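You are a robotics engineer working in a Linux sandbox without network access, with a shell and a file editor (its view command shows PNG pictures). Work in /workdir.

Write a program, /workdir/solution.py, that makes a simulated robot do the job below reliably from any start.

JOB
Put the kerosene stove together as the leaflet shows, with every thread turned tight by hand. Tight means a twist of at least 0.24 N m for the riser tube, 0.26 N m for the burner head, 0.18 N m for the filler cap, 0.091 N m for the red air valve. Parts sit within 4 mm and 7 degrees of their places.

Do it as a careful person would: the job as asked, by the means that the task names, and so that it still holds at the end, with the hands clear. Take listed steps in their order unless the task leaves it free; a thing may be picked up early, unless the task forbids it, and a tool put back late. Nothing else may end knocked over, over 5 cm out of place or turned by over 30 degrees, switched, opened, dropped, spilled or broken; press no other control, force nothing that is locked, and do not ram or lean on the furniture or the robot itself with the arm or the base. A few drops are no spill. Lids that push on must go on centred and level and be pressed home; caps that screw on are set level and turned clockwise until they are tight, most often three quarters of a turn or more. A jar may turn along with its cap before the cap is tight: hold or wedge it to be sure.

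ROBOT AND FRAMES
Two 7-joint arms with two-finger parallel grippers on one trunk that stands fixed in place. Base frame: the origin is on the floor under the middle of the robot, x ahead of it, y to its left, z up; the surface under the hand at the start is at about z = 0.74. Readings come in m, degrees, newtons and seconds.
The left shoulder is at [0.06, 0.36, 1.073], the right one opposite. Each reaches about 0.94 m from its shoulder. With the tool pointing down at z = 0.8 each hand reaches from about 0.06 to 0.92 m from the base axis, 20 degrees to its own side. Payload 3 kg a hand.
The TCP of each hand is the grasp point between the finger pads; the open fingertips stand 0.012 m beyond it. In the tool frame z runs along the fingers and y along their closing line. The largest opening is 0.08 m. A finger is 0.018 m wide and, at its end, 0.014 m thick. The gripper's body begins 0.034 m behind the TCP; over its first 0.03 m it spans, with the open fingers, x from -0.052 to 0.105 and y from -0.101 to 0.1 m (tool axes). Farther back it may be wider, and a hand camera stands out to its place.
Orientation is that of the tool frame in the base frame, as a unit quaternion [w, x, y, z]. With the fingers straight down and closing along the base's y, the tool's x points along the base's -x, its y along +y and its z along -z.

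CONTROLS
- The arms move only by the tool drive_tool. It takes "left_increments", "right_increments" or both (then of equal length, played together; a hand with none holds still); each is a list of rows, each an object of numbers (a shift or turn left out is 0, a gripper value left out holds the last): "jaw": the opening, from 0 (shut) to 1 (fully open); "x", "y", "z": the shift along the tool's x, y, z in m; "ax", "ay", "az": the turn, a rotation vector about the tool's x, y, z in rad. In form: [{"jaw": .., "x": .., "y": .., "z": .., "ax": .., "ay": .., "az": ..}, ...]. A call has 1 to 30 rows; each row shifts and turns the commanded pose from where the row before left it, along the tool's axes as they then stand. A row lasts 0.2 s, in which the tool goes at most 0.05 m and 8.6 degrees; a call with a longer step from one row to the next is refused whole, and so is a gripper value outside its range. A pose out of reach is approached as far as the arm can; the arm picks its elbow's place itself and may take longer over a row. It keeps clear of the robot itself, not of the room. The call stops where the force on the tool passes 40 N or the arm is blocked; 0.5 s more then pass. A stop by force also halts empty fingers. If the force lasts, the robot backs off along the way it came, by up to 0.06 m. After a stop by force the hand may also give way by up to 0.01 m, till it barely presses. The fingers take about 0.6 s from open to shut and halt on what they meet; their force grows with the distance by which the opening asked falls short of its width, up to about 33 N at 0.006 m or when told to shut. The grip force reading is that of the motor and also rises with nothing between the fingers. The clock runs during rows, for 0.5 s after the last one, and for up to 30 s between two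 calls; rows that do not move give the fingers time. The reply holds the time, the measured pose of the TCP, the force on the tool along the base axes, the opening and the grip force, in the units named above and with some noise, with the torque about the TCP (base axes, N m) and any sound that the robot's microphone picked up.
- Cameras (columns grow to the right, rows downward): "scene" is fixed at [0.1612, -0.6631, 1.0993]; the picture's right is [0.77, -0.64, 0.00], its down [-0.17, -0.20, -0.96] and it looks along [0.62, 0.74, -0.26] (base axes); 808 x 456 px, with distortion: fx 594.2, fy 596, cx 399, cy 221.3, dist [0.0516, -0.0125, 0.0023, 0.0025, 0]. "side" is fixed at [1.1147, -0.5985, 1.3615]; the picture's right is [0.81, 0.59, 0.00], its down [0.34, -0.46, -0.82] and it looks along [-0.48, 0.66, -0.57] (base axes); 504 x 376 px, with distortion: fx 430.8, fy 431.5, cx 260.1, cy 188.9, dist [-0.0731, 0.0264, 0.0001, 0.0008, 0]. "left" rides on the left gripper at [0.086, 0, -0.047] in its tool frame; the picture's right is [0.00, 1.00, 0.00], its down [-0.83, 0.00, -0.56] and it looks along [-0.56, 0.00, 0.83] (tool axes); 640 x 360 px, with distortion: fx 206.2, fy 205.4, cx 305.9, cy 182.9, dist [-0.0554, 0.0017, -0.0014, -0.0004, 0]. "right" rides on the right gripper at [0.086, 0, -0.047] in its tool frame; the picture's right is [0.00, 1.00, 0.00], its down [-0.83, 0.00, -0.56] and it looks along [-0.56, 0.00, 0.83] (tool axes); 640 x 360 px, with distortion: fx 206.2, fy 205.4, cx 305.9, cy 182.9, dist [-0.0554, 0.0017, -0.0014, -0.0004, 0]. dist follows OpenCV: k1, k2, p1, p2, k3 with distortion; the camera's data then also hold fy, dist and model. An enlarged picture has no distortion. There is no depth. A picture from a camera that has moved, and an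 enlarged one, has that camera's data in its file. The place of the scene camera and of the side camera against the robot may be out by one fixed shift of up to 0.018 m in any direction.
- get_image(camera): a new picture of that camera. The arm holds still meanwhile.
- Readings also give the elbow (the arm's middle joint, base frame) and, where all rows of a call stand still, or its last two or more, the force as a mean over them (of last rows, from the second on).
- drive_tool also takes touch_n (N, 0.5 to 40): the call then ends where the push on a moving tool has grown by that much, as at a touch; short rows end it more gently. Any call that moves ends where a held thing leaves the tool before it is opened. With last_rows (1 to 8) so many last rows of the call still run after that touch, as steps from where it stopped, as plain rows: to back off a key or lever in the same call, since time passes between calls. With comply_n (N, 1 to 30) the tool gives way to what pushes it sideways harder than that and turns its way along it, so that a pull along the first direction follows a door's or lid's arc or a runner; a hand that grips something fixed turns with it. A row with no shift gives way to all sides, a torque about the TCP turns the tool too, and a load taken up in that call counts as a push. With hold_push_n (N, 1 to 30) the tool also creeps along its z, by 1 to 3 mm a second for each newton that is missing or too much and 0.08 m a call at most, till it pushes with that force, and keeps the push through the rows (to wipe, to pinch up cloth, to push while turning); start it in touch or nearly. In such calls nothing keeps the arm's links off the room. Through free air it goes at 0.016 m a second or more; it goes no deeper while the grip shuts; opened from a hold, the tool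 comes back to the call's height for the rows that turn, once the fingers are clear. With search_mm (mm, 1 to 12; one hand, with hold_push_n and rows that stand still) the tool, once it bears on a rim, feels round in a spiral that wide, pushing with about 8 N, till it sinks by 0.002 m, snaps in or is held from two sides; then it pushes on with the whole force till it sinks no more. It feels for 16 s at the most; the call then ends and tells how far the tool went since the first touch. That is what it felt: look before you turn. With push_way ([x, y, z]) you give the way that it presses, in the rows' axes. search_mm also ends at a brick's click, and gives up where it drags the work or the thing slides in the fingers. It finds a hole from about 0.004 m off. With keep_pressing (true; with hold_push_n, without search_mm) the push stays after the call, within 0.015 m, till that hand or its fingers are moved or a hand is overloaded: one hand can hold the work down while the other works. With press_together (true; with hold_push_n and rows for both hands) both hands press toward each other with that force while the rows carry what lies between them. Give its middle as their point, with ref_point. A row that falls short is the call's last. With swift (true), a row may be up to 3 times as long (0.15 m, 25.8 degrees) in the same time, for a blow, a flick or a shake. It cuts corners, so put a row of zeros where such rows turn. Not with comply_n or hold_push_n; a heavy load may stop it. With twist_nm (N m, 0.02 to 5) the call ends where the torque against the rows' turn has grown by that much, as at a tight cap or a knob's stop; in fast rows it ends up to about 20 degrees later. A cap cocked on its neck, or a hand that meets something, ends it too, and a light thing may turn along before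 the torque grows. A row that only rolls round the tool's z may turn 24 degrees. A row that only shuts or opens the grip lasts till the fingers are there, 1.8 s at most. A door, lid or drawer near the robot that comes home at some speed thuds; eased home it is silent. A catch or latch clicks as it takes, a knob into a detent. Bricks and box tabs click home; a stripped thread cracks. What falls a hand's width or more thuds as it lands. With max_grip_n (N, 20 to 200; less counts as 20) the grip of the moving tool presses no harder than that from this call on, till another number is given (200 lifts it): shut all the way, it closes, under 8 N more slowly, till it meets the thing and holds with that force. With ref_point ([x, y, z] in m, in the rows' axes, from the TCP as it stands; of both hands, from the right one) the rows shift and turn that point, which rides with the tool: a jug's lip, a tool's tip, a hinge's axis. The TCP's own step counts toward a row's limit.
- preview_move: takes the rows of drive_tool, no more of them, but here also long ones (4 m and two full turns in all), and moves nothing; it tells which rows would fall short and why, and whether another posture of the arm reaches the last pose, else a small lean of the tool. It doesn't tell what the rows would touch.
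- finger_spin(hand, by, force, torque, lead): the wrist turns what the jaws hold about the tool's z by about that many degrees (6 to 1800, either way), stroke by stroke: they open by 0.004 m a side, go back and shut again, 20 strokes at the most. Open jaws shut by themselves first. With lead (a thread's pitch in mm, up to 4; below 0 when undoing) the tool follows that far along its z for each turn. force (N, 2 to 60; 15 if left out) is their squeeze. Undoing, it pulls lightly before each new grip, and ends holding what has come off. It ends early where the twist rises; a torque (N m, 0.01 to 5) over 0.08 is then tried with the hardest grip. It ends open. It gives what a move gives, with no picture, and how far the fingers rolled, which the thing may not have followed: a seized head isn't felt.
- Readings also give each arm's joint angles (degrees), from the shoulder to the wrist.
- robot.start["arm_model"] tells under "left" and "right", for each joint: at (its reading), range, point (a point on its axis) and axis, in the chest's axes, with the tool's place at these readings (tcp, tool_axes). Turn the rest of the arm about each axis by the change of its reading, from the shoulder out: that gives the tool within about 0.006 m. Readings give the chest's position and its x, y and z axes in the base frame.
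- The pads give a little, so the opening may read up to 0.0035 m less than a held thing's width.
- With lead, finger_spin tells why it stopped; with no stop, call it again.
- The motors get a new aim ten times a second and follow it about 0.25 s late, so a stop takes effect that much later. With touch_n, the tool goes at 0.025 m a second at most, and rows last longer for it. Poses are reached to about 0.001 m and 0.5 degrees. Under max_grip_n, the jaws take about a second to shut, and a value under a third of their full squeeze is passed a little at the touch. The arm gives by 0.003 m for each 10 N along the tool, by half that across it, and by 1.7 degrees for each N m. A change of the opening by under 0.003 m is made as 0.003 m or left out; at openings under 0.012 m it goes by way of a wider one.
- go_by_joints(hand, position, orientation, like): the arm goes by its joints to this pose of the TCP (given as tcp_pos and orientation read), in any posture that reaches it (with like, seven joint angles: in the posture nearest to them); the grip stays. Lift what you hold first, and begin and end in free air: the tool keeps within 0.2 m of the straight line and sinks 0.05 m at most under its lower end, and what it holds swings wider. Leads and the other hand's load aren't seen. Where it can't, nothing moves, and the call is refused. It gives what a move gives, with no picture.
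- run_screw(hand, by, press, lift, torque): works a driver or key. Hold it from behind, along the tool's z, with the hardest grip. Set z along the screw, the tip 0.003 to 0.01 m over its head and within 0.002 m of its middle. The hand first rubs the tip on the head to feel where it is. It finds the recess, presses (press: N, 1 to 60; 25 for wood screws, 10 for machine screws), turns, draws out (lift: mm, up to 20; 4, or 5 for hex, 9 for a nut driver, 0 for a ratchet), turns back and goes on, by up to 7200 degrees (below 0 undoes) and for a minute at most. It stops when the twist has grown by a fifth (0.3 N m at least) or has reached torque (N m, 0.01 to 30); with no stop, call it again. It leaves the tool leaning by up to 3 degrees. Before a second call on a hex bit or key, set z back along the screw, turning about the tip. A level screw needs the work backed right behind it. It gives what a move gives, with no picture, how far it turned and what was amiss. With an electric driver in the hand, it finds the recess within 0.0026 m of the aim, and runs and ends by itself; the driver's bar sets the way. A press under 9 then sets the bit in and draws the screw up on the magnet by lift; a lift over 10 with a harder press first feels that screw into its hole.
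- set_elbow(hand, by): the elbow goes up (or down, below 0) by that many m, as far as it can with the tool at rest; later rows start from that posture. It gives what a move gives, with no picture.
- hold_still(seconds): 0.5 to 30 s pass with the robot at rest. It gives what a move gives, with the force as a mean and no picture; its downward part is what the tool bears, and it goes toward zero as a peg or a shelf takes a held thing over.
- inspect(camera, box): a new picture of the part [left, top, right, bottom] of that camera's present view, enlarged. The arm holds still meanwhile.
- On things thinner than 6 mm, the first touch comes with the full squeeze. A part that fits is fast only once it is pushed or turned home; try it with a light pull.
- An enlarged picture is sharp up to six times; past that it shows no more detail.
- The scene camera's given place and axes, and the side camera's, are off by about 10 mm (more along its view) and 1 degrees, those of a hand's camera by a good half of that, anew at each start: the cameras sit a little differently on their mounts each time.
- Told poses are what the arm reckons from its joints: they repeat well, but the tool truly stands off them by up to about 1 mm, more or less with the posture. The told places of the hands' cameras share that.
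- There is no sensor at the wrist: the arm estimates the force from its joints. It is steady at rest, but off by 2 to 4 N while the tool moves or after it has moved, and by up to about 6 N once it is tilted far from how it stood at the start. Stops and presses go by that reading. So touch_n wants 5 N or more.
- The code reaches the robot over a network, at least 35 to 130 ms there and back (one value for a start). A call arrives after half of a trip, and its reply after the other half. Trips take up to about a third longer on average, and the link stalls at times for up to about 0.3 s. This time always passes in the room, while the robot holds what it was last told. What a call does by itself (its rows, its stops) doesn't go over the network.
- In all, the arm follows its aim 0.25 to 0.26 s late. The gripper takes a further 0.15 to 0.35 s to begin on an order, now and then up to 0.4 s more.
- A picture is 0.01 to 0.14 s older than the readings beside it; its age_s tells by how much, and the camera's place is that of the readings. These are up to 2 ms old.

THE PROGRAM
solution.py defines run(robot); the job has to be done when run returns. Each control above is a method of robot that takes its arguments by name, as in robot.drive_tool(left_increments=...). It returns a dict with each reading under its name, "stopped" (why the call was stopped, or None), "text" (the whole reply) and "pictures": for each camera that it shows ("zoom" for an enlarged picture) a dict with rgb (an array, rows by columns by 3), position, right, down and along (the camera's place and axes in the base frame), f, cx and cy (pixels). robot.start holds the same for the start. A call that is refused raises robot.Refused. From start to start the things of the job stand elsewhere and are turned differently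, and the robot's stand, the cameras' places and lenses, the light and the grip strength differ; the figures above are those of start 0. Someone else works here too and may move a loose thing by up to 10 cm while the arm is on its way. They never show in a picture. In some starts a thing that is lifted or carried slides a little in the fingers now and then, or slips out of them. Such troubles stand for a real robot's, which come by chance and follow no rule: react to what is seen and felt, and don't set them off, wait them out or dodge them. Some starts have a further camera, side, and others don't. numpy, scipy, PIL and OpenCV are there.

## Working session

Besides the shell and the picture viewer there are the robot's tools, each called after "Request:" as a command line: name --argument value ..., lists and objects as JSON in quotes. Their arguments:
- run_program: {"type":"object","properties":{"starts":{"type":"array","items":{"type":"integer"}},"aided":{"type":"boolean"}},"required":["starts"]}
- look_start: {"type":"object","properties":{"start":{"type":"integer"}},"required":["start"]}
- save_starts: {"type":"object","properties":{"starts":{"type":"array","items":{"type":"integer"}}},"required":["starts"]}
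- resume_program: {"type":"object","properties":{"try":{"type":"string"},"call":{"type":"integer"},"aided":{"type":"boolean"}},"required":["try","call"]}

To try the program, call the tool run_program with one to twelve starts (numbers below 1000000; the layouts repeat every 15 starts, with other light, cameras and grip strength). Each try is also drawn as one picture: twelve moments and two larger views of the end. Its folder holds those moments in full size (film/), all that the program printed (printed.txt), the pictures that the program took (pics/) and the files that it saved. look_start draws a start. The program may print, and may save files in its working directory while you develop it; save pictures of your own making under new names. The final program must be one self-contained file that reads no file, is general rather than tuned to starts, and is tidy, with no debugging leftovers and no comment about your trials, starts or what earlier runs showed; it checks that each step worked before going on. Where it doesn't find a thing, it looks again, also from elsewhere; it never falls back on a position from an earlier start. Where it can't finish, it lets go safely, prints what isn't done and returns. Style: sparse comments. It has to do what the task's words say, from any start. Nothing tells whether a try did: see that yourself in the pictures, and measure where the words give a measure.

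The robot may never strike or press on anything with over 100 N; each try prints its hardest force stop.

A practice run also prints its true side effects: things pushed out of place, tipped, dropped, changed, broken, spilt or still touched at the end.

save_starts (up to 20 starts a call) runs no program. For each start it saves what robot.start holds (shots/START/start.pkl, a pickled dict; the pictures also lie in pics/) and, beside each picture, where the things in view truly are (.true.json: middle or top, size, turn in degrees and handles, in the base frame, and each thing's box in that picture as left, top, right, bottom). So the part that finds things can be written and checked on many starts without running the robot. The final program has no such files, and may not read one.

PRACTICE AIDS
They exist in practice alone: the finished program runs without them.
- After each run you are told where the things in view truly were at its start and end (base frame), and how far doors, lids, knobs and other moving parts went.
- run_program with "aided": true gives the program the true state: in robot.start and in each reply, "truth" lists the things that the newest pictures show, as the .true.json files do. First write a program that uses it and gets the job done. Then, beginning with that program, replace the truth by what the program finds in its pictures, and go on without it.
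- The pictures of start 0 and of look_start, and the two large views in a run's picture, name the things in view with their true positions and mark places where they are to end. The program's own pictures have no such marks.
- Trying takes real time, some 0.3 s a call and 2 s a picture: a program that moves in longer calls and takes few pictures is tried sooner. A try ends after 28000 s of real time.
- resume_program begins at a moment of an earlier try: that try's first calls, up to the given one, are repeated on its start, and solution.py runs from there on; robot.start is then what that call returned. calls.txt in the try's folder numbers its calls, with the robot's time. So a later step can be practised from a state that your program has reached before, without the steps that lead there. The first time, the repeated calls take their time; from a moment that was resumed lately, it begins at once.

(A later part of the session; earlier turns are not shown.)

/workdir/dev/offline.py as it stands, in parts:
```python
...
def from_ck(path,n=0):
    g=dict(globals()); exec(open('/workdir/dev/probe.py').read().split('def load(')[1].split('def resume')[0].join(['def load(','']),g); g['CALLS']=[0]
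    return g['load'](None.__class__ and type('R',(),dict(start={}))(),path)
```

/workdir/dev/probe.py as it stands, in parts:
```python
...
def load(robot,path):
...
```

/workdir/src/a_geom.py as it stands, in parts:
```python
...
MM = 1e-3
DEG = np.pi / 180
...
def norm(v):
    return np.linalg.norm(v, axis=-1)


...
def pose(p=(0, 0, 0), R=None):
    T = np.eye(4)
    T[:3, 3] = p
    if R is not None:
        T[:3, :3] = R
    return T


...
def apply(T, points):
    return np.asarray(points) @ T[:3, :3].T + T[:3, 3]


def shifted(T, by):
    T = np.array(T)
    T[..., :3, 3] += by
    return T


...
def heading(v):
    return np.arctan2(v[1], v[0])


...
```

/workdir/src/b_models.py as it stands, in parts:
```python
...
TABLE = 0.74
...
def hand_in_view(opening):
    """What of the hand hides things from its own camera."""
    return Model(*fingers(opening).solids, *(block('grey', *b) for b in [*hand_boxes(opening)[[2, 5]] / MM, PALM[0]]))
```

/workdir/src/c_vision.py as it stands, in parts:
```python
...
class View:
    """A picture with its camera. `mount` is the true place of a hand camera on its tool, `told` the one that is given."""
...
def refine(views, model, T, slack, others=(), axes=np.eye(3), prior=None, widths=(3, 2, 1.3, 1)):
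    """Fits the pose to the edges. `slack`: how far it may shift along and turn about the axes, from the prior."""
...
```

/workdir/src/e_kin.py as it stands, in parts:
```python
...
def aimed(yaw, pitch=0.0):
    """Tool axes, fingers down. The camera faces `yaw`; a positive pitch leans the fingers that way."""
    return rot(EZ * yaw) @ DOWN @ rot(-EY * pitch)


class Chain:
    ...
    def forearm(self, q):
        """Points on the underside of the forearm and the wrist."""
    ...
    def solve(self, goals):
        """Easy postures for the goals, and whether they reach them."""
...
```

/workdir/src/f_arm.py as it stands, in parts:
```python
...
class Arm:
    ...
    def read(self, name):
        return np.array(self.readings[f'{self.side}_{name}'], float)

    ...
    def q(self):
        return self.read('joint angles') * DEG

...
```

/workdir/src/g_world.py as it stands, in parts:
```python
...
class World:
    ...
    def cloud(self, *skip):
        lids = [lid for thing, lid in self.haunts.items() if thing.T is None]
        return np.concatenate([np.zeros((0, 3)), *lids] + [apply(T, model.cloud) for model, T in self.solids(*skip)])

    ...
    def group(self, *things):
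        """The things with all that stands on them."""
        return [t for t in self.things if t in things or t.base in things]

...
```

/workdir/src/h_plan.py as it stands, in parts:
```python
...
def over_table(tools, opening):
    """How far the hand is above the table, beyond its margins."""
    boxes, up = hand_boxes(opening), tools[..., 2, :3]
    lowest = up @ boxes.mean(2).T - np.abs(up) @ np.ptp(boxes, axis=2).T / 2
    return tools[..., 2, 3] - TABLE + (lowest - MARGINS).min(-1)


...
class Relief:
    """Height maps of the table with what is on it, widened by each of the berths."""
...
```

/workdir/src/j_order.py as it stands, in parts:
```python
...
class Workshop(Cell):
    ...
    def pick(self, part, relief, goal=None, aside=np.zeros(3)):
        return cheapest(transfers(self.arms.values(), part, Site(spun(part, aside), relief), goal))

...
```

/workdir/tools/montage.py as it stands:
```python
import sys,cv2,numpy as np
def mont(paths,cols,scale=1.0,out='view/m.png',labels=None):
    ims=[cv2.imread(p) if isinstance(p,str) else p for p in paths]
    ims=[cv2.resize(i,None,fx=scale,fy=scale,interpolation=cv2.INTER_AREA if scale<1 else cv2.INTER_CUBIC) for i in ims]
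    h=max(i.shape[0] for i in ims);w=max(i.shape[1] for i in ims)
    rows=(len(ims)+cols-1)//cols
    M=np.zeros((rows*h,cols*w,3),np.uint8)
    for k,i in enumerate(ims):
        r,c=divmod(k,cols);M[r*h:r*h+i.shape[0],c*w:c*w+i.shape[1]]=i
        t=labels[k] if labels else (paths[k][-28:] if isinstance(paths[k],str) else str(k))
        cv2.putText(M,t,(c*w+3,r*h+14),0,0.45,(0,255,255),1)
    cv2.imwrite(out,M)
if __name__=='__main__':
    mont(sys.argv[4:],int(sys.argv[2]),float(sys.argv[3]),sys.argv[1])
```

```bash
cd /workdir; grep -v "traced\|blob\|twist" runs/034_start99/log.txt | sed -n '/carry_out filler/,/carry_out plunger/p' | cut -c1-200 | grep -v " tank 0\.\|fitted filler" | head -50; python3 tools/montage.py view/m2.png 3 0.6 runs/034_start66/v/{32,34,35,36,38,42}.jpg
```

```text
#255 441s/778 CHECKPOINT carry_out filler cap 
#255 441s/779 take filler cap left 0.62 pitch 0 [0. 0. 17.2] lean 1 0 goal [683.68 270.63 834.51] 0 
#263 454s/791 measure filler cap 0.49 0.92 [-2.3 -0.29 0.56] [842.93 225.22 740.71] [v18]
#267 460s/796 at grasp [0.48 0.53 0.47] [1.3 0.4 1.3] 
#269 463s/799 gripped 32.7 32.7 40.5 [0.8 0. 0.3] 
#273 469s/809 STOP drive_tool stopped in row 5 (left hand): the held thing left the tool; the commanded pose is now the measured one heard: thud 
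#274 470s/810 slipped filler cap 0.0 
#274 470s/810 MISHAP the filler cap slipped out of the fingers 
#281 476s/831 take filler cap left 5.76 pitch 140 [-2.06 0. 4.05] lean 14 30 goal [645. 495.04 763.06] 110 
#288 499s/856 explore filler cap 0.47 [1. 0.95] 1 False [807.23 285.62 754.74] [0.15 -0.45 -0.88] [(805, 286, 755, 152)] [v19]
#288 499s/857 rivals 0.48 [0.47, 0.47] 
#288 499s/857 measure filler cap 0.48 0.95 [-2.47 -1.43 0.15] [804.83 292.75 768.86] [v20]
#290 506s/862 at grasp [-0.31 -0.07 0.78] [0.4 -0.1 0.7] 
#293 509s/866 gripped 32.4 32.7 40.9 [-1.3 0.7 1.6] 
#302 523s/891 in hand filler cap 0.4 0.4 [0.27 -0.16 -0.59] [0.07 -0. 0.06] [v21]
#304 527s/897 set down 1.1 [-1.5 -0.5 1.1] 
#309 532s/906 explore filler cap 0.59 [1. 0.53] 0 False [645.1 486.99 756.43] [-0.01 -1. 0.01] [(644, 486, 757, 90)] [v22]
#309 532s/907 rivals 0.58 [0.59, 0.58] 
#309 532s/907 measure filler cap 0.58 0.54 [-0.19 7.93 0.07] [645.22 502.97 756.33] [v23]
#309 532s/907 take filler cap left 1.15 pitch 50 [-2.45 0. 14.56] lean 40 50 goal [683.68 270.63 834.51] 0 
#318 544s/924 explore filler cap 0.69 [1. 0.9] 1 False [645.65 486.03 757.72] [-0.01 -1. -0.01] [(644, 486, 757, 90)] [v24]
#318 544s/924 rivals 0.68 [0.69, 0.65] 
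#318 544s/924 measure filler cap 0.68 0.89 [0.55 -0.95 1.22] [645.77 502.02 757.79] [v25]
#320 551s/930 at grasp [0.2 -0.08 -0.3 ] [-0.1 0.7 -0.2] 
#321 553s/932 gripped 32.4 32.7 41.1 [0. 0.8 0.4] 
#331 567s/961 in hand filler cap 0.54 0.54 [-0.05 -0.18 -0.02] [0.07 -0.84 -0.08] [v26]
#338 575s/976 above [0.24 -0.1 0.29] [-2.4 -2.1 0.7] 
#340 581s/987 inserted 0.1 [0.48 0.2 0.11] [-1.1 -0.8 1. ] 
#343 585s/991 CHECKPOINT tighten filler cap 
#343 585s/991 tighten filler cap left 0.29 180 [0. 0. 17.2] 
#355 600s/1008 at grasp [-0.44 0.07 -0.5 ] [-1.2 0.7 0.8] 
#357 603s/1012 gripped 31.8 32.7 41.4 [-0.2 0. 0.1] 
#430 733s/1265 dragged? 0.51 0.51 0.007454454569775881 
#433 737s/1268 CHECKPOINT return_block 
#433 737s/1268 CHECKPOINT carry_out air valve 
#433 737s/1268 take air valve left 5.75 pitch 90 [0. 8.2 10.5] lean 1 90 goal [683.74 270.21 856.71] 0 
#440 746s/1277 measure air valve 0.39 0.88 [0.03 -0.52 0.14] [721.72 398.06 746.23] [v42]
#442 751s/1280 at grasp [-0.02 0.83 -0.41] [-0.4 0.4 1.2] 
#445 756s/1283 table -0.2 [-0.7 0.9 1.2] 
#446 757s/1284 gripped 26.4 27.7 41.0 [-0.2 0.7 0.9] 
#455 772s/1309 in hand air valve 0.32 0.34 [-0.41 -0.21 -0.07] [-0. 0.55 -0.6 ] [v43]
#462 787s/1329 above [0.42 0.7 0.33] [-1.9 -1.2 1.6] 
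#463 789s/1332 inserted 7.0 [0.57 0.43 6.96] [-2.6 -2. 0.2] 
#467 793s/1346 in hand air valve 0.33 0.34 [-0.05 -0. 0.05] [-0. -0.17 -0.04] [v45]
#474 807s/1367 above [-0.14 0.31 0.21] [-2.4 -0.7 1. ] 
#475 811s/1373 inserted 1.4 [-0.03 -0.38 1.4 ] [-0.3 -1.9 1.4] 
#478 815s/1377 CHECKPOINT tighten air valve 
#478 815s/1377 tighten air valve left 0.96 180 [0. 0. 14.2] 
#488 828s/1391 fitted air valve 0.48 0.74 [0.21 0.32 2.85] 1.6 [v48]
#490 832s/1393 at grasp [-0.21 0.44 0. ] [-0.2 1. 1.5] 
```

```bash
cd /workdir; sed -n '/^def locate/,$p' src/c_vision.py
```

```text
def locate(views, model, guesses, reach, slack, others=(), axes=np.eye(3), tries=3):
    """Searches round the guessed poses, then refines the best matches."""
    size = min(v.pixel_size(apply(guesses[0], model.centre)) for v in views)
    cells = np.prod([2 * r / size for r in reach if r > 0]) ** (1 / np.count_nonzero(reach))
    blur = float(np.clip(cells / (70 if np.count_nonzero(reach) < 3 else 22), 1.5, 6))
    shifts = grid(reach, blur * size, axes)
    maps = [v.edge_maps(blur) for v in views]
    found = []
    for guess in guesses:
        scores = sum(search(v, model, guess, shifts, others, maps=m) for v, m in zip(views, maps))
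        for _ in range(tries):
            k = scores.argmax()
            found.append((scores[k], shifted(guess, shifts[k])))
            scores[norm(shifts - shifts[k]) < 3.5 * blur * size] = -1
    found.sort(key=lambda f: -f[0])
    widths = (max(2.5, 1.3 * blur), 2, 1.3, 1)
    return max((refine(views, model, T, slack, others, axes, widths=widths) for _, T in found[:tries]), key=lambda f: f[1])


def best_third(view, model, T, slack, others):
    """Fits a thing that looks much the same after a third of a turn."""
    return max((refine([view], model, T @ spin(a * DEG), slack, others) for a in (0, 120, 240)), key=lambda f: f[1])


def sample(view, model, T, count=250):
    """Evenly spread points of the model as the camera sees it, their paints and the pixels that each stands for."""
    corners = view.project(apply(T, list(itertools.product(*zip(model.low, model.high)))))
    low, high = np.clip([corners.min(0), corners.max(0)], -view.size, 2 * view.size)
    step = max(np.sqrt(np.prod(high - low) / (3 * count)), 0.5)
    pixels = np.mgrid[low[0]:high[0] + step:step, low[1]:high[1] + step:step].reshape(2, -1).T
    rays = view.rays(pixels)
    distance, which = model.hit(apply(inv(T), view.eye), rays @ T[:3, :3])
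    on = which >= 0
    return view.eye + rays[on] * distance[on, None], np.array([s.paint for s in model.solids])[which[on]], step ** 2


def lookup(view, image, points, outside=0.0):
    pixels = view.project(points)
    u, v = np.moveaxis(np.clip(np.round(pixels), 0, view.size - 1).astype(int), -1, 0)
    return np.where(view.inside(pixels, 0), image[v, u], outside)


def covered(view, things, step=3):
    """Mask of the pixels in which one of the things is."""
    pixels = np.mgrid[step // 2:view.size[1]:step, step // 2:view.size[0]:step][::-1].transpose(1, 2, 0)
    rays = view.rays(pixels)
    mask = np.zeros(len(rays), np.uint8)
    for model, T in things:
        mask[np.isfinite(model.hit(apply(inv(T), view.eye), rays @ T[:3, :3])[0])] = 1
    return cv2.resize(mask.reshape(pixels.shape[:2]), tuple(view.size), interpolation=cv2.INTER_NEAREST)


def disc(radius):
    return cv2.getStructuringElement(cv2.MORPH_ELLIPSE, (2 * int(radius) + 1,) * 2)


def grown(mask, pixels):
    return cv2.dilate(np.uint8(mask), disc(pixels)) > 0


def colour_fit(view, model, T, others=()):
    """The share of the model that is in view, and how well the colours there agree with it."""
    points, paints, _ = sample(view, model, T)
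    seen = view.inside(view.project(points)) & ~hidden(points, view.eye, [*others, *view.blinds])
    if seen.sum() < 5:
        return 0.0, 0.0
    agree = sum(lookup(view, view.likeness(p), points[seen & (paints == p)]).sum() for p in set(paints[seen]))
    return seen.mean(), agree / seen.sum()


def unexplained(view, model, others):
    """For each of the model's paints, a map of how much a pixel speaks for it. Takes the known edges out of the view."""
    known, explained, edges = np.zeros((3, *view.size[::-1]), np.float32)
    solids = [(s, T) for m, T in [*others, *view.blinds] for s in m.solids]
    for paint in {s.paint for s, _ in solids}:
        mask = grown(covered(view, [(Model(s, folds=1), T) for s, T in solids if s.paint == paint]), 2)
        known, explained = np.maximum(known, mask), np.maximum(explained, mask * view.likeness(paint))
    for other, T in [*others, *view.blinds]:
        for pixel in outline(view, other, T, others, 2)[1]:
            cv2.circle(edges, tuple(map(round, pixel)), 2, 1, -1)
    view.edge_maps(1)
    view.maps = [m * (1 - edges) for m in view.maps]
    odd = (1 - view.likeness('table')) * (1 - explained)
    return {s.paint: view.likeness(s.paint) * odd - 0.4 + 0.25 * known for s in model.solids}


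def explore(view, model, guesses, reach, others, afloat=lambda T: 0.0):
    """Fits a thing that may lie any way: the best of the guessed poses give rise to ever closer ones.
    `reach`: how many pixels it may be from them; `afloat`: how far a pose is from resting on something."""
    colours, rng = unexplained(view, model, others), np.random.default_rng(len(guesses))
    layer, (width, height) = {paint: WAYS + k for k, paint in enumerate(colours)}, view.size

    def slide(T, offsets=np.zeros((1, 2), int), hiders=()):
        (_, pixels, normals), (points, paints, area) = outline(view, model, T, hiders), sample(view, model, T, 90)
        seen = view.inside(view.project(points)) & ~hidden(points, view.eye, hiders)
        if len(pixels) < 10 or seen.sum() < 5:
            return -1.0, T
        apart = np.unique(pixels // 5, axis=0, return_index=True)[1]
        some, scores, scale = apart[::len(apart) // 130 + 1], 0, view.pixel_size(apply(T, model.centre)) / model.radius
        for layers, at, weight in ((ways(normals[some]), pixels[some], np.sqrt(5 * len(apart) * scale)),
                                   ([layer[p] for p in paints[seen]], view.project(points[seen]),
                                    0.8 * np.sqrt(area * seen.sum()) * scale)):
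            cells = np.ravel_multi_index((layers, *np.int32(at + view.size).T[::-1]), maps.shape)
            scores = scores + weight * maps.ravel()[cells + (offsets @ [1, 3 * width])[:, None]].mean(1)
        centre = view.project(apply(T, model.centre))
        return scores.max(), turned(T, swing(*view.rays([centre, centre + offsets[scores.argmax()]])), view.eye)

    def merit(T):
        return slide(T, hiders=[*others, *view.blinds])[0] - 8 * max(afloat(T) - 0.08 * spread, 0)

    for spread in np.array([12, 7, 4, 2]) * DEG:
        blur = float(np.clip(model.radius * spread / view.pixel_size(apply(guesses[0], model.centre)) / 4, 1.5, 5))
        maps = np.pad(np.float32([*view.edge_maps(blur), *colours.values()]), [(0, 0), (height, height), (width, width)])
        offsets = np.int32(grid([*reach, 0], 1.5 * blur)[:, :2])
        slid = sorted((slide(T, offsets) for T in guesses), key=lambda found: -found[0])
        best = []
        for T in sorted((T for _, T in slid[:30 + len(slid) // 6]), key=merit, reverse=True):
            if len(best) < 8 and all(norm(apply(T - B, [model.low, model.high] * EZ)).max() > spread * model.radius for B in best):
                best.append(T)
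        guesses, reach = list(best), [5 * blur] * 2
        for T in best * 18:
            centre = apply(T, model.centre)
            T = turned(T @ spin(rng.uniform(0, 2 * np.pi) * (rng.random() < 0.3)), rng.normal(0, spread / 2, 3), centre)
            guesses.append(shifted(T, (centre - view.eye) * rng.normal(0, spread / 4)))
    slack = [0.1 * model.radius + 3 * MM] * 3 + [0.1] * 3
    return max((refine([view], model, T, slack, others, widths=(4, 3, 2, 1.3, 1)) for T in best), key=lambda f: merit(f[0]) + f[1] / 2)


def tumbled(view, model, top, count=800):
    """Poses of all kinds in the middle of the picture: on the table, or on something no higher than `top`."""
    rng, out = np.random.default_rng(count), []
    for R in Rotation.from_quat(rng.normal(size=(count, 4))).as_matrix():
        z = max(TABLE, TABLE + (top - TABLE) * rng.uniform(-0.6, 1)) - ((model.corners - model.centre) @ R[2]).min()
        out.append(pose(view.on_level([view.size / 2], min(z, view.eye[2] - 0.08))[0] - R @ model.centre, R))
    return out
```

View /workdir/view/m2.png

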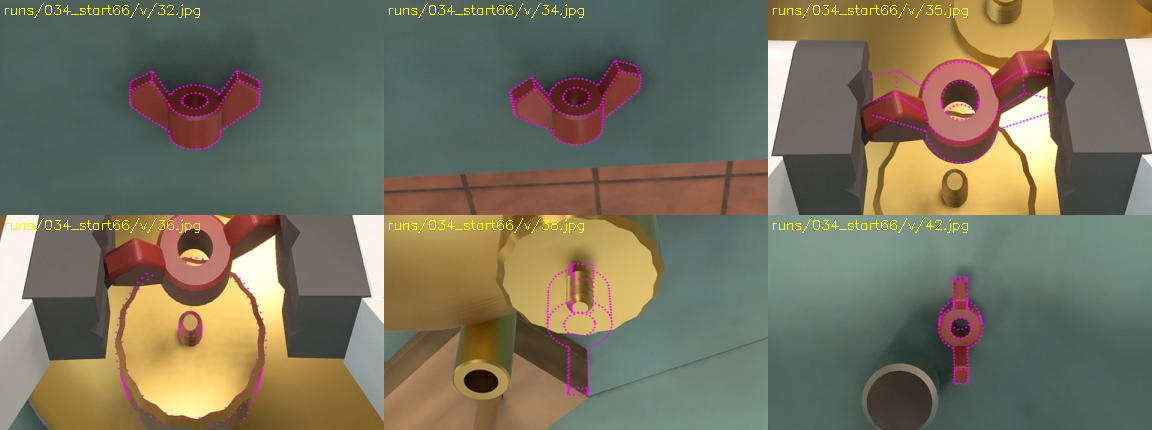

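```bash
cd /workdir; sed -n '366,376p' runs/034_start66/calls.txt | cut -c1-330; grep -v "traced\|blob\|twist" runs/034_start99/log.txt | sed -n '/tighten air valve left/,/carry_out plunger/p' | cut -c1-200 | head -40; for f in runs/03[24]_start*/log.txt; do echo -n "$(echo $f | cut -c6-16) "; sed -n '/carry_out air valve/,/carry_out plunger/p' $f | grep "gripped\|inserted\|fitted air\|MISHAP\|take air" | head -7 | awk '{if($3=="gripped")printf "g%s/%s ",$4,$5; else if($3=="inserted")printf "ins%s ",$4; else if($3=="take") printf "T%s ",$9; else if ($3=="fitted") printf "fit%s ",$6; else printf "MIS "}'; echo; done
```

```text
366 587.6 s drive_tool
367 588.8 s drive_tool
368 589.9 s drive_tool
369 591.1 s drive_tool
370 592.3 s drive_tool
371 595.9 s drive_tool
372 597.1 s drive_tool
373 598.1 s drive_tool
374 599.6 s drive_tool
375 600.6 s go_by_joints
376 602.1 s go_by_joints
#478 815s/1377 tighten air valve left 0.96 180 [0. 0. 14.2] 
#487 828s/1389 tank 0.53 [1.23 -1.01 1.74] [0.06 -0.26 0.1 ] [643.37 236.04 739.9 ] [v47]
#488 828s/1391 fitted air valve 0.48 0.74 [0.21 0.32 2.85] 1.6 [v48]
#490 832s/1393 at grasp [-0.21 0.44 0. ] [-0.2 1. 1.5] 
#491 834s/1395 gripped 11.1 11.6 40.5 [-0.5 0.6 1.5] 
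#497 846s/1416 tank 0.5 [-0.4 0.16 0.07] [0.16 -0.12 -0. ] [642.97 236.2 739.97] [v49]
#498 846s/1417 fitted air valve 0.37 0.73 [-0.08 -0.34 2.47] 0.6 [v50]
#508 864s/1441 tank 0.5 [0.35 0.26 0.34] [-0.01 0.03 0. ] [643.31 236.46 740.31] [v51]
#509 864s/1442 fitted air valve 0.33 0.73 [-0.13 -0.14 1.89] 0.3 [v52]
#518 880s/1463 tank 0.51 [-0.31 -0.01 -0.11] [0.02 0.05 -0.01] [643. 236.45 740.2 ] [v53]
#519 880s/1464 fitted air valve 0.36 0.7 [0.42 -0.02 1.72] 1.2 [v54]
#526 899s/1489 tank 0.49 [0.2 -0.05 -0.14] [-0.04 -0.04 -0.01] [643.2 236.4 740.06] [v55]
#527 899s/1491 fitted air valve 0.35 0.72 [-0.16 -0.35 1.23] 1.1 [v56]
#539 922s/1523 tank 0.5 [0.25 0.1 0.07] [-0.01 -0.02 0.01] [643.45 236.5 740.14] [v57]
#540 922s/1525 fitted air valve 0.33 0.7 [0.22 -0.21 0.93] 0.3 [v58]
#557 950s/1558 dragged? 0.51 0.51 0.01430386551860983 
#557 950s/1558 tank 0.51 [-0.09 -0.15 -0.02] [0.04 -0.01 0.02] [643.37 236.34 740.12] [v59]
#558 950s/1559 fitted air valve 0.37 0.71 [0. -0.17 0.34] 0.3 [v60]
#585 984s/1601 dragged? 0.51 0.51 0.0016205174524260267 
#585 984s/1601 tank 0.5 [0.09 -0.02 -0.14] [-0. 0. 0.02] [643.46 236.32 739.98] [v61]
#586 984s/1604 fitted air valve 0.27 0.64 [0.33 -0.06 0.55] 4.5 [v62]
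#588 988s/1606 MISHAP the air valve is not to be seen down on its seat 
#595 996s/1613 tank 0.4 [0.52 -0.68 -0.08] [-0.48 0.03 0.07] [643.98 235.64 739.9 ] [v63]
#596 996s/1614 fitted air valve 0.4 0.63 [0.04 0.45 1.13] 0.7 [v64]
#596 996s/1614 CHECKPOINT tighten air valve 
#596 996s/1614 tighten air valve left 1.07 180 [0. 0. 14.2] 
#603 1005s/1621 tank 0.52 [-0.15 0.59 0.26] [0.36 -0.1 -0.09] [643.83 236.23 740.15] [v65]
#604 1005s/1623 fitted air valve 0.38 0.72 [0.7 -0.32 1.07] 1.3 [v66]
#608 1011s/1626 at grasp [0.43 0.57 -0.42] [0.7 -0.1 0.1] 
#611 1015s/1629 gripped 11.1 11.6 41.2 [0.4 0. 1.2] 
#630 1037s/1662 dragged? 0.5 0.5 -0.07174242880141629 
#630 1037s/1662 tank 0.5 [-0.16 -0.11 0.03] [0.06 -0.02 0.02] [643.68 236.12 740.19] [v67]
#631 1037s/1663 fitted air valve 0.35 0.71 [-0.01 -0.11 0.37] 0.4 [v68]
#633 1040s/1665 CHECKPOINT return_block 
#633 1040s/1665 CHECKPOINT carry_out plunger 
032_start87 T-100 g27.0/27.7 T-80 g26.5/27.7 ins4.7 ins0.7 fit0.42 
032_start88 T-80 g26.7/27.7 ins-1.1 fit0.38 g11.2/11.6 fit0.4 fit0.35 
032_start89 T-90 g26.9/27.7 T-80 g26.5/27.7 ins3.0 fit0.48 g11.3/11.6 
032_start90 T-90 g27.2/27.7 ins1.1 fit0.43 g11.3/11.6 fit0.4 fit0.43 
032_start91 T-90 g26.2/27.7 ins1.1 fit0.48 g11.1/11.6 fit0.34 fit0.36 
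032_start92 T-90 g26.4/27.7 ins0.7 fit0.49 g11.3/11.6 fit0.36 fit0.37 
032_start93 T90 g27.2/27.7 ins0.8 fit0.34 g11.2/11.6 fit0.29 fit0.32 
032_start94 T-90 g26.2/27.7 ins4.0 ins3.3 ins1.1 fit0.44 g11.0/11.6 
032_start95 T-90 g27.0/27.7 ins0.6 fit0.43 g11.5/11.6 fit0.4 fit0.4 
032_start96 T-80 g26.9/27.7 ins1.0 fit0.43 g11.2/11.6 fit0.39 fit0.38 
032_start97 T-80 g27.0/27.7 ins0.2 fit0.45 g11.4/11.6 fit0.43 fit0.43 
032_start98 T-90 g26.9/27.7 ins0.6 fit0.39 g11.0/11.6 fit0.36 fit0.34 
034_start46 T-90 g27.4/27.7 ins1.2 fit0.39 g11.2/11.6 fit0.34 fit0.34 
034_start49 T-90 g26.5/27.7 ins0.8 fit0.48 g11.2/11.6 fit0.36 fit0.38 
034_start51 T-80 g26.9/27.7 ins1.1 fit0.4 g11.2/11.6 fit0.34 fit0.39 
034_start61 T-90 g27.0/27.7 ins1.0 fit0.4 g11.1/11.6 fit0.37 fit0.35 
034_start62 T-90 g27.3/27.7 ins0.9 fit0.46 g11.5/11.6 fit0.36 fit0.41 
034_start66 T-90 g0.0/27.7 MIS T-80 MIS T-80 g26.6/27.7 
034_start67 T-90 g27.3/27.7 ins1.1 fit0.38 g11.3/11.6 fit0.36 fit0.34 
034_start72 T-100 g27.2/27.7 T-90 g26.5/27.7 ins1.2 fit0.48 g11.3/11.6 
034_start74 T-80 g26.9/27.7 ins0.9 fit0.42 g11.3/11.6 fit0.37 fit0.38 
034_start80 T-90 g27.3/27.7 ins4.0 ins0.7 fit0.36 g11.2/11.6 fit0.34 
034_start97 T-80 g27.0/27.7 ins1.4 MIS fit0.48 MIS fit0.45 
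034_start99 T90 g26.4/27.7 ins7.0 ins1.4 fit0.48 g11.1/11.6 fit0.37 
```

```bash
cd /workdir; cat tools/lib.py | head -40; sed -n '1,/^def locate/p' src/c_vision.py
```

```text
import pickle,sys,os,glob,json
sys.path.insert(0,'/workdir/tools')
from montage import mont
def load_src(g,upto='z'):
    for f in sorted(glob.glob('/workdir/src/*.py')):
        if os.path.basename(f)[0]<=upto: exec(compile(open(f).read(),f,'exec'),g)
load_src(globals(),os.environ.get('UPTO','y'))
np.set_printoptions(precision=2,suppress=True,linewidth=170)
def shots(run):
    S=pickle.load(open(f'{run}/shots.pkl','rb'))
    for s in S:
        if s['rgb'].ndim<3: s['rgb']=cv2.imdecode(s['rgb'],1)
    return S
def overlay(view,things,others=(),k=1,crop=None,gamma=0.75,spacing=4):
    im=(255*(view.rgb[:,:,::-1]/255.)**gamma).astype('uint8')
    im=cv2.resize(im,None,fx=k,fy=k,interpolation=cv2.INTER_CUBIC); allp=[]
    for i,(m,T) in enumerate(things):
        _,px,_=outline(view,m,T,[t for j,t in enumerate(things) if j!=i]+list(others),spacing); allp.append(px)
        for u,v in (px+0.5)*k-0.5: cv2.circle(im,(int(round(u*4)),int(round(v*4))),4,[(255,0,255),(0,255,0),(0,255,255)][i%3],-1,cv2.LINE_AA,2)
    if crop:
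        px=allp[0]
        if len(px)==0: return cv2.resize(im,(crop,crop))
        c=((px.min(0)+px.max(0))/2+0.5)*k; w=int(np.ptp(px,axis=0).max()*k*1.15)+8
        im=cv2.resize(cv2.getRectSubPix(im,(w,w),(float(c[0]),float(c[1]))),(crop,crop),interpolation=cv2.INTER_AREA)
    return im
def cropped(view,things,size=380,others=(),gamma=0.75):
    _,px,_=outline(view,*things[0])
    k=1 if len(px)==0 else float(np.clip(size/(np.ptp(px,axis=0).max()*1.15+4),0.5,6))
    return overlay(view,things,others,k,size,gamma,spacing=max(1.5,9/k))
def param_fit(items,p,sig,widths=(4,3,2,1.3,1,1),say=True):
    """items(p) -> list of (view, camT, model, T, others); p dict of params; sig dict of prior sigmas"""
    keys=list(sig); p0=dict(p); p=dict(p)
    def geom(p,fix=None):
        out=[]
        for n,(view,camT,model,T,others) in enumerate(items(p)):
            view.T=camT
            step=fix[n][0] if fix else 4*view.pixel_size(apply(T,model.solids[0].centre))
            P,tg,ow,keep=model.edges(apply(inv(T),view.eye),step)
            P=apply(T,P); px=view.project(P)
            if fix:


# ---------------------------------------------------------------- measuring in pictures

MOUNT = pose([0.086, 0, -0.047], np.array([EY, -unit([0.8275, 0, 0.5614]), unit([-0.5614, 0, 0.8275])]).T)
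WAYS = 8

# hues as a line through (red, blue) tones, their spread, and the darkest and lightest tone; all relative to the table
PAINTS = {
    'table': ([(-0.05, 0), (0.06, 0)], 0.055, -1.1, 0.6),
    'black': ([(0.14, 0.02), (0.33, 0.05)], 0.08, -3, -0.3),
    'grey': ([(0.22, 0), (0.35, 0.03)], 0.07, -0.45, 2),
    'gauze': ([(0.2, -0.04), (0.35, -0.03)], 0.07, -1.0, 1),
    'steel': ([(0, 0), (0.35, 0.03), (0.25, -0.05), (0.6, -0.4)], 0.07, -1.0, 2),
    'blue': ([(-0.33, 0.27), (-0.1, 0.15), (-0.15, 0.3), (0.12, 0.19)], 0.07, -2, 1),
    'brass': ([(0.12, -0.35), (0.17, -0.7), (0.4, -0.65), (0.35, -0.3), (0.55, -0.8), (0.8, -1.6)], 0.11, -2, 2),
    'brown': ([(0.42, -0.24), (0.6, -0.4), (0.8, -0.65)], 0.1, -2, 0.3),
    'wood': ([(0.48, -0.27), (0.55, -0.4)], 0.08, -1.3, 0.5),
    'copper': ([(0.35, -0.12), (0.8, -0.36), (1.3, -0.8)], 0.11, -2, 2),
    'red': ([(0.65, 0.03), (1.0, -0.02), (1.45, -0.1)], 0.13, -2, 1),
    'paper': ([(0.25, 0.05), (0.35, -0.05), (0.45, -0.3)], 0.1, -0.5, 2),
}


class View:
    """A picture with its camera. `mount` is the true place of a hand camera on its tool, `told` the one that is given."""

    def __init__(self, picture, mount=MOUNT, told=MOUNT):
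        axes = Rotation.from_matrix(np.array([picture[k] for k in ('right', 'down', 'along')]).T).as_matrix()
        self.tool = pose(picture['position'], axes) @ inv(told)
        self.T = self.tool @ mount
        self.rgb = np.ascontiguousarray(picture['rgb'][..., :3])
        self.size = np.array(self.rgb.shape[1::-1])
        self.f = np.array([picture['f'], picture.get('fy', picture['f'])], float)
        self.c = np.array([picture['cx'], picture['cy']], float)
        self.dist = np.array(picture.get('dist', np.zeros(5)), float)
        self.slopes = self.maps = None
        self.blinds = []  # the hand itself
        self.table_tone = np.zeros(3)

    @property
    def eye(self):
        return self.T[:3, 3]

    def project(self, points):
        return lens_project(apply(inv(self.T), points), self.f, self.c, self.dist)

    def rays(self, pixels):
        K = np.array([[self.f[0], 0, self.c[0]], [0, self.f[1], self.c[1]], [0, 0, 1]])
        flat = cv2.undistortPoints(np.asarray(pixels, float).reshape(-1, 1, 2), K, self.dist)[:, 0]
        return unit(np.c_[flat, np.ones(len(flat))]) @ self.T[:3, :3].T

    def on_level(self, pixels, z):
        rays = self.rays(pixels)
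        return self.eye + rays * ((z - self.eye[2]) / np.minimum(rays[:, 2], -1e-3))[:, None]

    def inside(self, pixels, margin=3):
        return ((pixels > margin) & (pixels < self.size - 1 - margin)).all(-1)

    def pixel_size(self, point):
        return max(abs((point - self.eye) @ self.T[:3, 2]), 0.02) / self.f[0]

    def tones(self):
        """Logarithms of the brightness, of red over green and of blue over green."""
        r, g, b = cv2.split(np.log(cv2.GaussianBlur(self.rgb.astype(np.float32), (0, 0), 0.8) + 6))
        return cv2.merge([(r + g + b) / 3, r - g, b - g])

    def likeness(self, paint):
        """From 0 to 1: how much each pixel looks like the paint."""
        hues, spread, darkest, lightest = PAINTS[paint]
        light, u, v = np.moveaxis(self.tones - self.table_tone.astype(np.float32), -1, 0)
        chart = np.full((400, 400), 255, np.uint8)
        cv2.polylines(chart, [np.int32(np.array(hues) * 100 + 200)], False, 0)
        chart = np.exp(-0.5 * (cv2.distanceTransform(chart, cv2.DIST_L2, 5) / (100 * spread)) ** 2)
        near = cv2.remap(chart, u * 100 + 200, v * 100 + 200, cv2.INTER_LINEAR, borderMode=cv2.BORDER_REPLICATE)
        return near * np.clip(1 + 4 * np.minimum(light - darkest, lightest - light), 0, 1)

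    def gradients(self):
        if self.slopes is None:
            r, g, b = cv2.split((self.rgb.astype(np.float32) / 255) ** 0.75 * 255)
            planes = [cv2.GaussianBlur(p, (0, 0), s) for p, s in
                      (((r + g + b) / 3, 0.9), ((r - g) * 0.9, 1.3), ((r + g - 2 * b) * 0.4, 1.3))]
            self.slopes = [cv2.Sobel(cv2.merge(planes), cv2.CV_32F, dx, 1 - dx, scale=1 / 8) for dx in (1, 0)]
            self.grain = max(0.8, 2.2 * float(np.percentile(norm(self.slopes[0][::3, ::3]), 40)))
        return self.slopes

    def strength(self, ridge):
        ridge = np.maximum(ridge, 0)
        return ridge / (ridge + self.grain)

    def edge_maps(self, blur):
        """For each direction a map of how near a sharp edge across it is, less the clutter round about."""
        if self.maps is None:
            gx, gy = self.gradients()
            self.maps = []
            for k in range(WAYS):
                c, s = np.float32(np.cos(k * np.pi / WAYS)), np.float32(np.sin(k * np.pi / WAYS))
                across, along = norm(gx * c + gy * s), norm(gy * c - gx * s)
                self.maps.append(self.strength(across - cv2.GaussianBlur(across, (0, 0), 3) - 0.7 * along - 0.2 * self.grain))
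        near = [cv2.GaussianBlur(m, (0, 0), blur) for m in self.maps]
        return np.array([(m - 0.7 * cv2.GaussianBlur(m, (0, 0), 3 * blur + 2)) * blur for m in near])

    def crossings(self, pixels, normals, reach):
        """The three strongest edges along each normal: their offsets and strengths."""
        s = np.arange(-reach - 5, reach + 5.1, 0.5)
        tangents = normals[:, ::-1] * [1, -1]
        slopes = [0, 0]
        for aside in (-1.5, 0, 1.5):
            at = ((pixels + aside * tangents)[:, None] + s[:, None] * normals[:, None]).astype(np.float32)
            for k, g in enumerate(self.gradients()):
                slopes[k] = slopes[k] + cv2.remap(g, at, None, cv2.INTER_LINEAR, borderMode=cv2.BORDER_REPLICATE) / 3
        across, along = (norm(slopes[0] * v[:, :1, None] + slopes[1] * v[:, 1:, None]) for v in (normals, tangents))
        ridge = across - cv2.GaussianBlur(across, (31, 1), 6, sigmaY=0.01)
        left, mid, right = ridge[:, :-2], ridge[:, 1:-1], ridge[:, 2:]
        peak = (mid > left) & (mid >= right) & (np.abs(s[1:-1]) <= reach)
        strength = peak * self.strength(mid - 0.5 * along[:, 1:-1] - 0.2 * self.grain)
        offset = s[1:-1] + 0.25 * (left - right) / np.minimum(left - 2 * mid + right, -1e-9) * peak
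        best = np.argsort(-strength, 1)[:, :3]
        return np.take_along_axis(offset, best, 1), np.take_along_axis(strength, best, 1)


def lens_project(local, f, c, dist):
    depth = np.maximum(local[..., 2], 1e-3)
    x, y = local[..., 0] / depth, local[..., 1] / depth
    if dist.any():
        r2 = np.minimum(x * x + y * y, 5.0)
        g = 1 + dist[0] * r2 + dist[1] * r2 ** 2
        x, y = (x * g + 2 * dist[2] * x * y + dist[3] * (r2 + 2 * x * x),
                y * g + dist[2] * (r2 + 2 * y * y) + 2 * dist[3] * x * y)
    return np.stack([x, y], -1) * f + c


def hidden(points, eye, things):
    rays = unit(eye - points)
    out = np.zeros(len(points), bool)
    for model, T in things:
        out |= model.hit(apply(inv(T), points), rays @ T[:3, :3])[0] < norm(eye - points)
    return out


def within(points, things):
    """Which of the points have one and the same solid over and under them."""
    out = np.zeros(len(points), bool)
    for model, T in things:
        local, up = apply(inv(T), points), np.tile(unit(T[2, :3] + 0.02), (len(points), 1))
        for solid in model.solids:
            out |= np.isfinite(solid.hit(local, up) + solid.hit(local, -up))
    return out


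def outline(view, model, T, others=(), spacing=5):
    """The model's visible edge points, with their pixels and their normals in the picture."""
    step = spacing * view.pixel_size(apply(T, model.centre))
    points, tangents, outward, keep = model.edges(apply(inv(T), view.eye), step)
    points, tangents, outward = apply(T, points[keep]), tangents[keep] @ T[:3, :3].T, outward[keep] @ T[:3, :3].T
    pixels = view.project(points)
    keep = view.inside(pixels)
    keep[keep] = ~hidden(points[keep] + 0.15 * MM * outward[keep], view.eye, [(model, T), *others, *view.blinds])
    points, pixels = points[keep], pixels[keep]
    along = unit(view.project(points + 0.1 * MM * tangents[keep]) - pixels)
    return points, pixels, along[:, ::-1] * [1, -1]


def ways(normals):
    return np.round(np.arctan2(normals[:, 1], normals[:, 0]) * WAYS / np.pi).astype(int) % WAYS


def search(view, model, T, shifts, others=(), blur=2.0, maps=None):
    """How well the model's edges fit the picture at each of the shifts."""
    points, _, normals = outline(view, model, T, others)
    if len(points) < 10:
        return np.zeros(len(shifts))
    some = slice(None, None, len(points) // 250 + 1)
    maps = view.edge_maps(blur) if maps is None else maps
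    scores = []
    for part in np.array_split(shifts, len(shifts) // 2000 + 1):
        pixels = view.project(points[some] + part[:, None])
        u, v = np.moveaxis(np.clip(np.round(pixels), 0, view.size - 1).astype(int), -1, 0)
        scores.append((maps[ways(normals[some]), v, u] * view.inside(pixels, 0)).mean(1))
    return np.concatenate(scores)


def grid(reach, step, axes=np.eye(3)):
    ticks = [np.arange(-int(r / step), int(r / step) + 1) * step for r in reach]
    return np.stack(np.meshgrid(*ticks, indexing='ij'), -1).reshape(-1, 3) @ axes.T


def refine(views, model, T, slack, others=(), axes=np.eye(3), prior=None, widths=(3, 2, 1.3, 1)):
    """Fits the pose to the edges. `slack`: how far it may shift along and turn about the axes, from the prior."""
    prior = T if prior is None else prior
    about = apply(prior, model.centre)
    stiffness = np.diag(1 / np.asarray(slack, float) ** 2)
    quality = 0.0
    for width in widths:
        rows, centre = [], apply(T, model.centre)
        for view in views:
            points, pixels, normals = outline(view, model, T, others)
            if len(points) >= 10:
                grad = np.stack([((view.project(points + 1e-5 * a) - pixels) * normals).sum(1) / 1e-5 for a in np.eye(3)], 1)
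                rows.append((np.c_[grad @ axes, np.cross(points - centre, grad) @ axes],
                             *view.crossings(pixels, normals, 3 * width + 1)))
        if not rows:
            return T, 0.0
        J, offsets, strengths = map(np.concatenate, zip(*rows))
        drift = np.r_[(centre - about) @ axes, rotvec(T[:3, :3] @ prior[:3, :3].T) @ axes]
        x = np.zeros(6)
        for _ in range(5):
            like = strengths * np.exp(-0.5 * ((offsets - (J @ x)[:, None]) / width) ** 2)
            like /= like.sum(1, keepdims=True) + 0.25
            weight = min(1.0, 120 * len(rows) / len(J)) / width ** 2
            x = np.linalg.solve(weight * (J.T * like.sum(1)) @ J + stiffness,
                                weight * J.T @ (like * offsets).sum(1) - stiffness @ drift)
        quality = (strengths * np.exp(-0.5 * ((offsets - (J @ x)[:, None]) / 1.2) ** 2)).max(1).mean()
        T = shifted(turned(T, axes @ x[3:], centre), axes @ x[:3])
    return T, float(quality)


def locate(views, model, guesses, reach, slack, others=(), axes=np.eye(3), tries=3):
```

```bash
cd /workdir; grep -n "def .*view\|def load" tools/lib.py dev/t_*.py | head; cat > /tmp/v.py <<'EOF'
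exec(open('/workdir/tools/lib.py').read())
def loadv(p):
    d=pickle.load(open(p,'rb')); v=View.__new__(View); v.rgb=d['rgb']; v.T=d['T']; v.tool=d['tool']; v.f=d['f']; v.c=d['c']; v.dist=d['dist']; v.table_tone=d['tone']
    v.size=np.array(v.rgb.shape[1::-1]); v.slopes=v.maps=None; v.blinds=[(hand_in_view(round(d['opening'],4)),v.tool)]
    return v,globals().get(d['name'] or ''),d['things'][0],[(globals()[n],T) for n,T in d['others'] if n]
EOF
cat > /tmp/q.py <<'EOF'
exec(open('/tmp/v.py').read())
for n in (42,44):
    v,m,T,others=loadv(f'/workdir/runs/034_start66/v/{n}.pkl'); c=apply(T,m.centre); print(v.eye/MM,norm(c-v.eye)/MM)
    for dz in range(-12,5,2):
        S=shifted(T,(c-v.eye)/(c-v.eye)[2]*dz*MM); R,e=refine([v],m,S,[3*MM,3*MM,.05*MM,.01,.01,.1],others)
        print(dz,(R[:3,3]/MM).round(1),round(e,2))
EOF
python3 /tmp/q.py; grep calibrated runs/034_start66/log.txt
```

```text
tools/lib.py:4:def load_src(g,upto='z'):
tools/lib.py:14:def overlay(view,things,others=(),k=1,crop=None,gamma=0.75,spacing=4):
tools/lib.py:26:def cropped(view,things,size=380,others=(),gamma=0.75):
tools/lib.py:73:def loadview(p):
dev/t_cal.py:2:def cal_views(run,side):
[804.88 160.22 913.94] 161.7898759214969
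-12 [773.4 131.7 737.2] 0.42
-10 [773.7 132.1 739.2] 0.43
-8 [774.1 132.4 741.2] 0.45
-6 [774.6 132.8 743.2] 0.48
-4 [775.  133.1 745.2] 0.52
-2 [775.4 133.4 747.2] 0.54
0 [775.8 133.8 749.2] 0.56
2 [776.1 134.1 751.2] 0.55
4 [776.5 134.4 753.2] 0.54
[817.58 170.4  911.67] 164.1573872908733
-12 [773.6 131.3 737.1] 0.39
-10 [774.  131.8 739.1] 0.41
-8 [774.5 132.4 741.1] 0.45
-6 [775.  133.  743.1] 0.5
-4 [775.5 133.5 745. ] 0.54
-2 [776.  133.9 747. ] 0.55
0 [776.6 134.4 749. ] 0.55
2 [777.1 134.9 751. ] 0.55
4 [777.7 135.4 753. ] 0.52
#7 5s/11 calibrated left 0.52 [6.98 -0.98 -1.27] [-0.17 -0.17 0.37] 
#14 11s/22 calibrated right 0.51 [-1.7 5.13 -7.47] [-0.25 0.3 -0.25] 
```

```bash
cd /workdir; grep -v "traced\|blob\|twist" runs/034_start72/log.txt | grep -i "burner\|shift\|MISHAP\|STOP\|make way" | cut -c1-220; ls runs/034_start72/ck | sort -n | tail -4; grep -v "traced\|blob\|twist" runs/034_start97/log.txt | grep -i "shift\|make way" | cut -c1-200; grep -h "STOP\|REFUSED" runs/034_*/log.txt | cut -d' ' -f3- | cut -c1-150 | sed 's/row [0-9]*//; s/[0-9.]* N/X N/' | sort | uniq -c | sort -rn | head -20
```

```text
#59 84s/284 make way burner head ['block'] 
#59 84s/288 shift block [819.9 -395.47] [774.9 -575.47] 0 [] 
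#86 141s/371 take burner head right 4.08 pitch -60 [5.77 0. 49.1 ] lean 60 60 goal [720. 75. 740.] 0 
#95 158s/388 measure burner head 0.78 0.91 [-3.92 1.28 -0.37] [955.36 -390.66 739.65] [v4]
#105 173s/404 STOP drive_tool stopped in row 2 (right hand): the held thing left the tool; the commanded pose is now the measured one 
#106 174s/406 slipped burner head 0.0 
#106 174s/406 MISHAP the burner head slipped out of the fingers 
#121 198s/447 MISHAP the burner head cannot be reached 
#127 207s/464 MISHAP the burner head cannot be reached 
#133 217s/484 make way inner flame cap ['plunger'] 
#189 313s/624 shift block [774.33 -574.73] [819.9 -395.47] 0 [] 
#814 1371s/2083 CHECKPOINT carry_out burner head 
#814 1371s/2084 MISHAP there is no place to look from 
#814 1371s/2084 MISHAP there is no place to look from 
#814 1371s/2084 MISHAP there is no place to look from 
#814 1371s/2085 MISHAP there is no place to look from 
#814 1371s/2085 MISHAP there is no place to look from 
616.pkl
688.pkl
774.pkl
814.pkl
#65 90s/278 make way riser tube ['tank'] 
#65 90s/284 shift tank [750.67 184.3 ] [705.67 94.3 ] -15 ['plunger', 'inner flame cap'] 
#179 294s/601 make way burner head ['block'] 
#179 294s/610 shift block [822.72 -93.04] [792.72 -363.04] -35 [] 
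#238 425s/797 shift block [793.69 -363.62] [822.72 -93.04] 35 [] 
      7 STOP drive_tool stopped in  (right hand): it sank and bears again, or is held from two sides; the commanded pose is now the measured one 
      4 STOP drive_tool stopped in  (right hand): the held thing left the tool; the commanded pose is now the measured one 
      2 STOP drive_tool stopped in  (left hand): the held thing left the tool; the commanded pose is now the measured one heard: thud 
      2 STOP drive_tool stopped in  (left hand): it sank and bears again, or is held from two sides; the commanded pose is now the measured one 
      1 STOP drive_tool stopped in  (left hand): the held thing left the tool; the commanded pose is now the measured one 
      1 STOP drive_tool stopped in  (left hand): the arm was blocked; the commanded pose is now the measured one 
```

```bash
cd /workdir; cat > /tmp/q.py <<'EOF'
import sys; sys.argv=['x']; __name__='x'; exec(open('/workdir/dev/t_job.py').read())
import builtins; P=builtins.print
job=from_ck('/workdir/runs/034_start72/ck/814.pkl'); w=job.world; arm=job.arms['right']; ch=arm.chain
P(np.array(arm.readings['arm_model']['right']['range']),ch.low/DEG,norm(ch.points[[1,4]]-ch.points[3]),w.leaflet.T[:3,3],heading(w.leaflet.T[:3,0])/DEG,w.burner.T,w.burner.T is not None and w.burner.middle)
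for elbow in (29,20,12,6):
  ch.low[3]=elbow*DEG
  out=[]
  for pitch in (0,30,45,60,70,80):
    r=np.arange(.7,1.1,.004); q,ok=ch.solve(np.array([pose([.06+x,-.36,.765],aimed(0,pitch*DEG)) for x in r])); k=np.flatnonzero(ok).max()
    out.append((pitch,round(r[k],3),round(q[k,5]/DEG),round((ch.forearm(q[k:k+1])[...,2].min()-TABLE)/MM),round(over_table(pose([0,0,.765],aimed(0,pitch*DEG)),.05)/MM)))
  P(elbow,out)
ch.low[3]=29*DEG
b=w.burner
if b.T is not None:
  for elbow in (29,20,12):
    ch.low[3]=elbow*DEG; t=job.pick(b,Relief(w.cloud(b,*w.group(w.block)))); P(elbow,t and (t.cost,t.grasp.pitch/DEG,t.pick/DEG))
    t=job.pick(b,Relief(np.zeros((0,3)))); P('  free',t and (t.cost,t.grasp.pitch/DEG,t.pick/DEG))
EOF
python3 /tmp/q.py
```

```text
[[-164.  164.]
 [ -99.   99.]
 [-164.  164.]
 [   6.  174.]
 [-164.  164.]
 [ -33.  179.]
 [-209.  119.]] [-160.  -95. -160.   29. -160.   12. -205.] [0.33 0.39] [ 0.99 -0.08  0.74] -7.146199930895664 [[-0.15  0.72  0.68  0.97]
 [ 0.99  0.11  0.1  -0.32]
 [ 0.    0.68 -0.73  0.79]
 [ 0.    0.    0.    1.  ]] [ 0.99 -0.32  0.76]Traceback (most recent call last):
  File "/tmp/q.py", line 9, in <module>
    r=np.arange(.7,1.1,.004); q,ok=ch.solve(np.array([pose([.06+x,-.36,.765],aimed(0,pitch*DEG)) for x in r])); k=np.flatnonzero(ok).max()
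                                                                                                                  ~~~~~~~~~~~~~~~~~~~~~~^^
    return umr_maximum(a, axis, None, out, keepdims, initial, where)
ValueError: zero-size array to reduction operation maximum which has no identity
```

```bash
cd /workdir; sed -i 's/np.arange(.7,1.1,.004)/np.arange(.5,1.1,.004)/; s/k=np.flatnonzero(ok).max()/k=np.flatnonzero(np.r_[True,ok[1:]]).max()/' /tmp/q.py; python3 /tmp/q.py | tail -10
```

```text
29 [(0, np.float64(0.8), 68, 188, 12), (30, np.float64(0.876), 30, 116, 9), (45, np.float64(0.892), 13, 65, -21), (60, np.float64(0.856), 12, 62, -48), (70, np.float64(0.5), 56, 160, -64), (80, np.float64(0.5), 75, 46, -77)]
20 [(0, np.float64(0.8), 68, 188, 12), (30, np.float64(0.876), 30, 116, 9), (45, np.float64(0.892), 13, 65, -21), (60, np.float64(0.856), 12, 62, -48), (70, np.float64(0.5), 56, 160, -64), (80, np.float64(0.5), 75, 46, -77)]
12 [(0, np.float64(0.8), 68, 188, 12), (30, np.float64(0.876), 30, 116, 9), (45, np.float64(0.892), 13, 65, -21), (60, np.float64(0.856), 12, 62, -48), (70, np.float64(0.5), 56, 160, -64), (80, np.float64(0.5), 75, 46, -77)]
6 [(0, np.float64(0.8), 68, 188, 12), (30, np.float64(0.876), 30, 116, 9), (45, np.float64(0.892), 13, 65, -21), (60, np.float64(0.856), 12, 62, -48), (70, np.float64(0.5), 56, 160, -64), (80, np.float64(0.5), 75, 46, -77)]
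29 None
  free None
20 None
  free None
12 None
  free None
```

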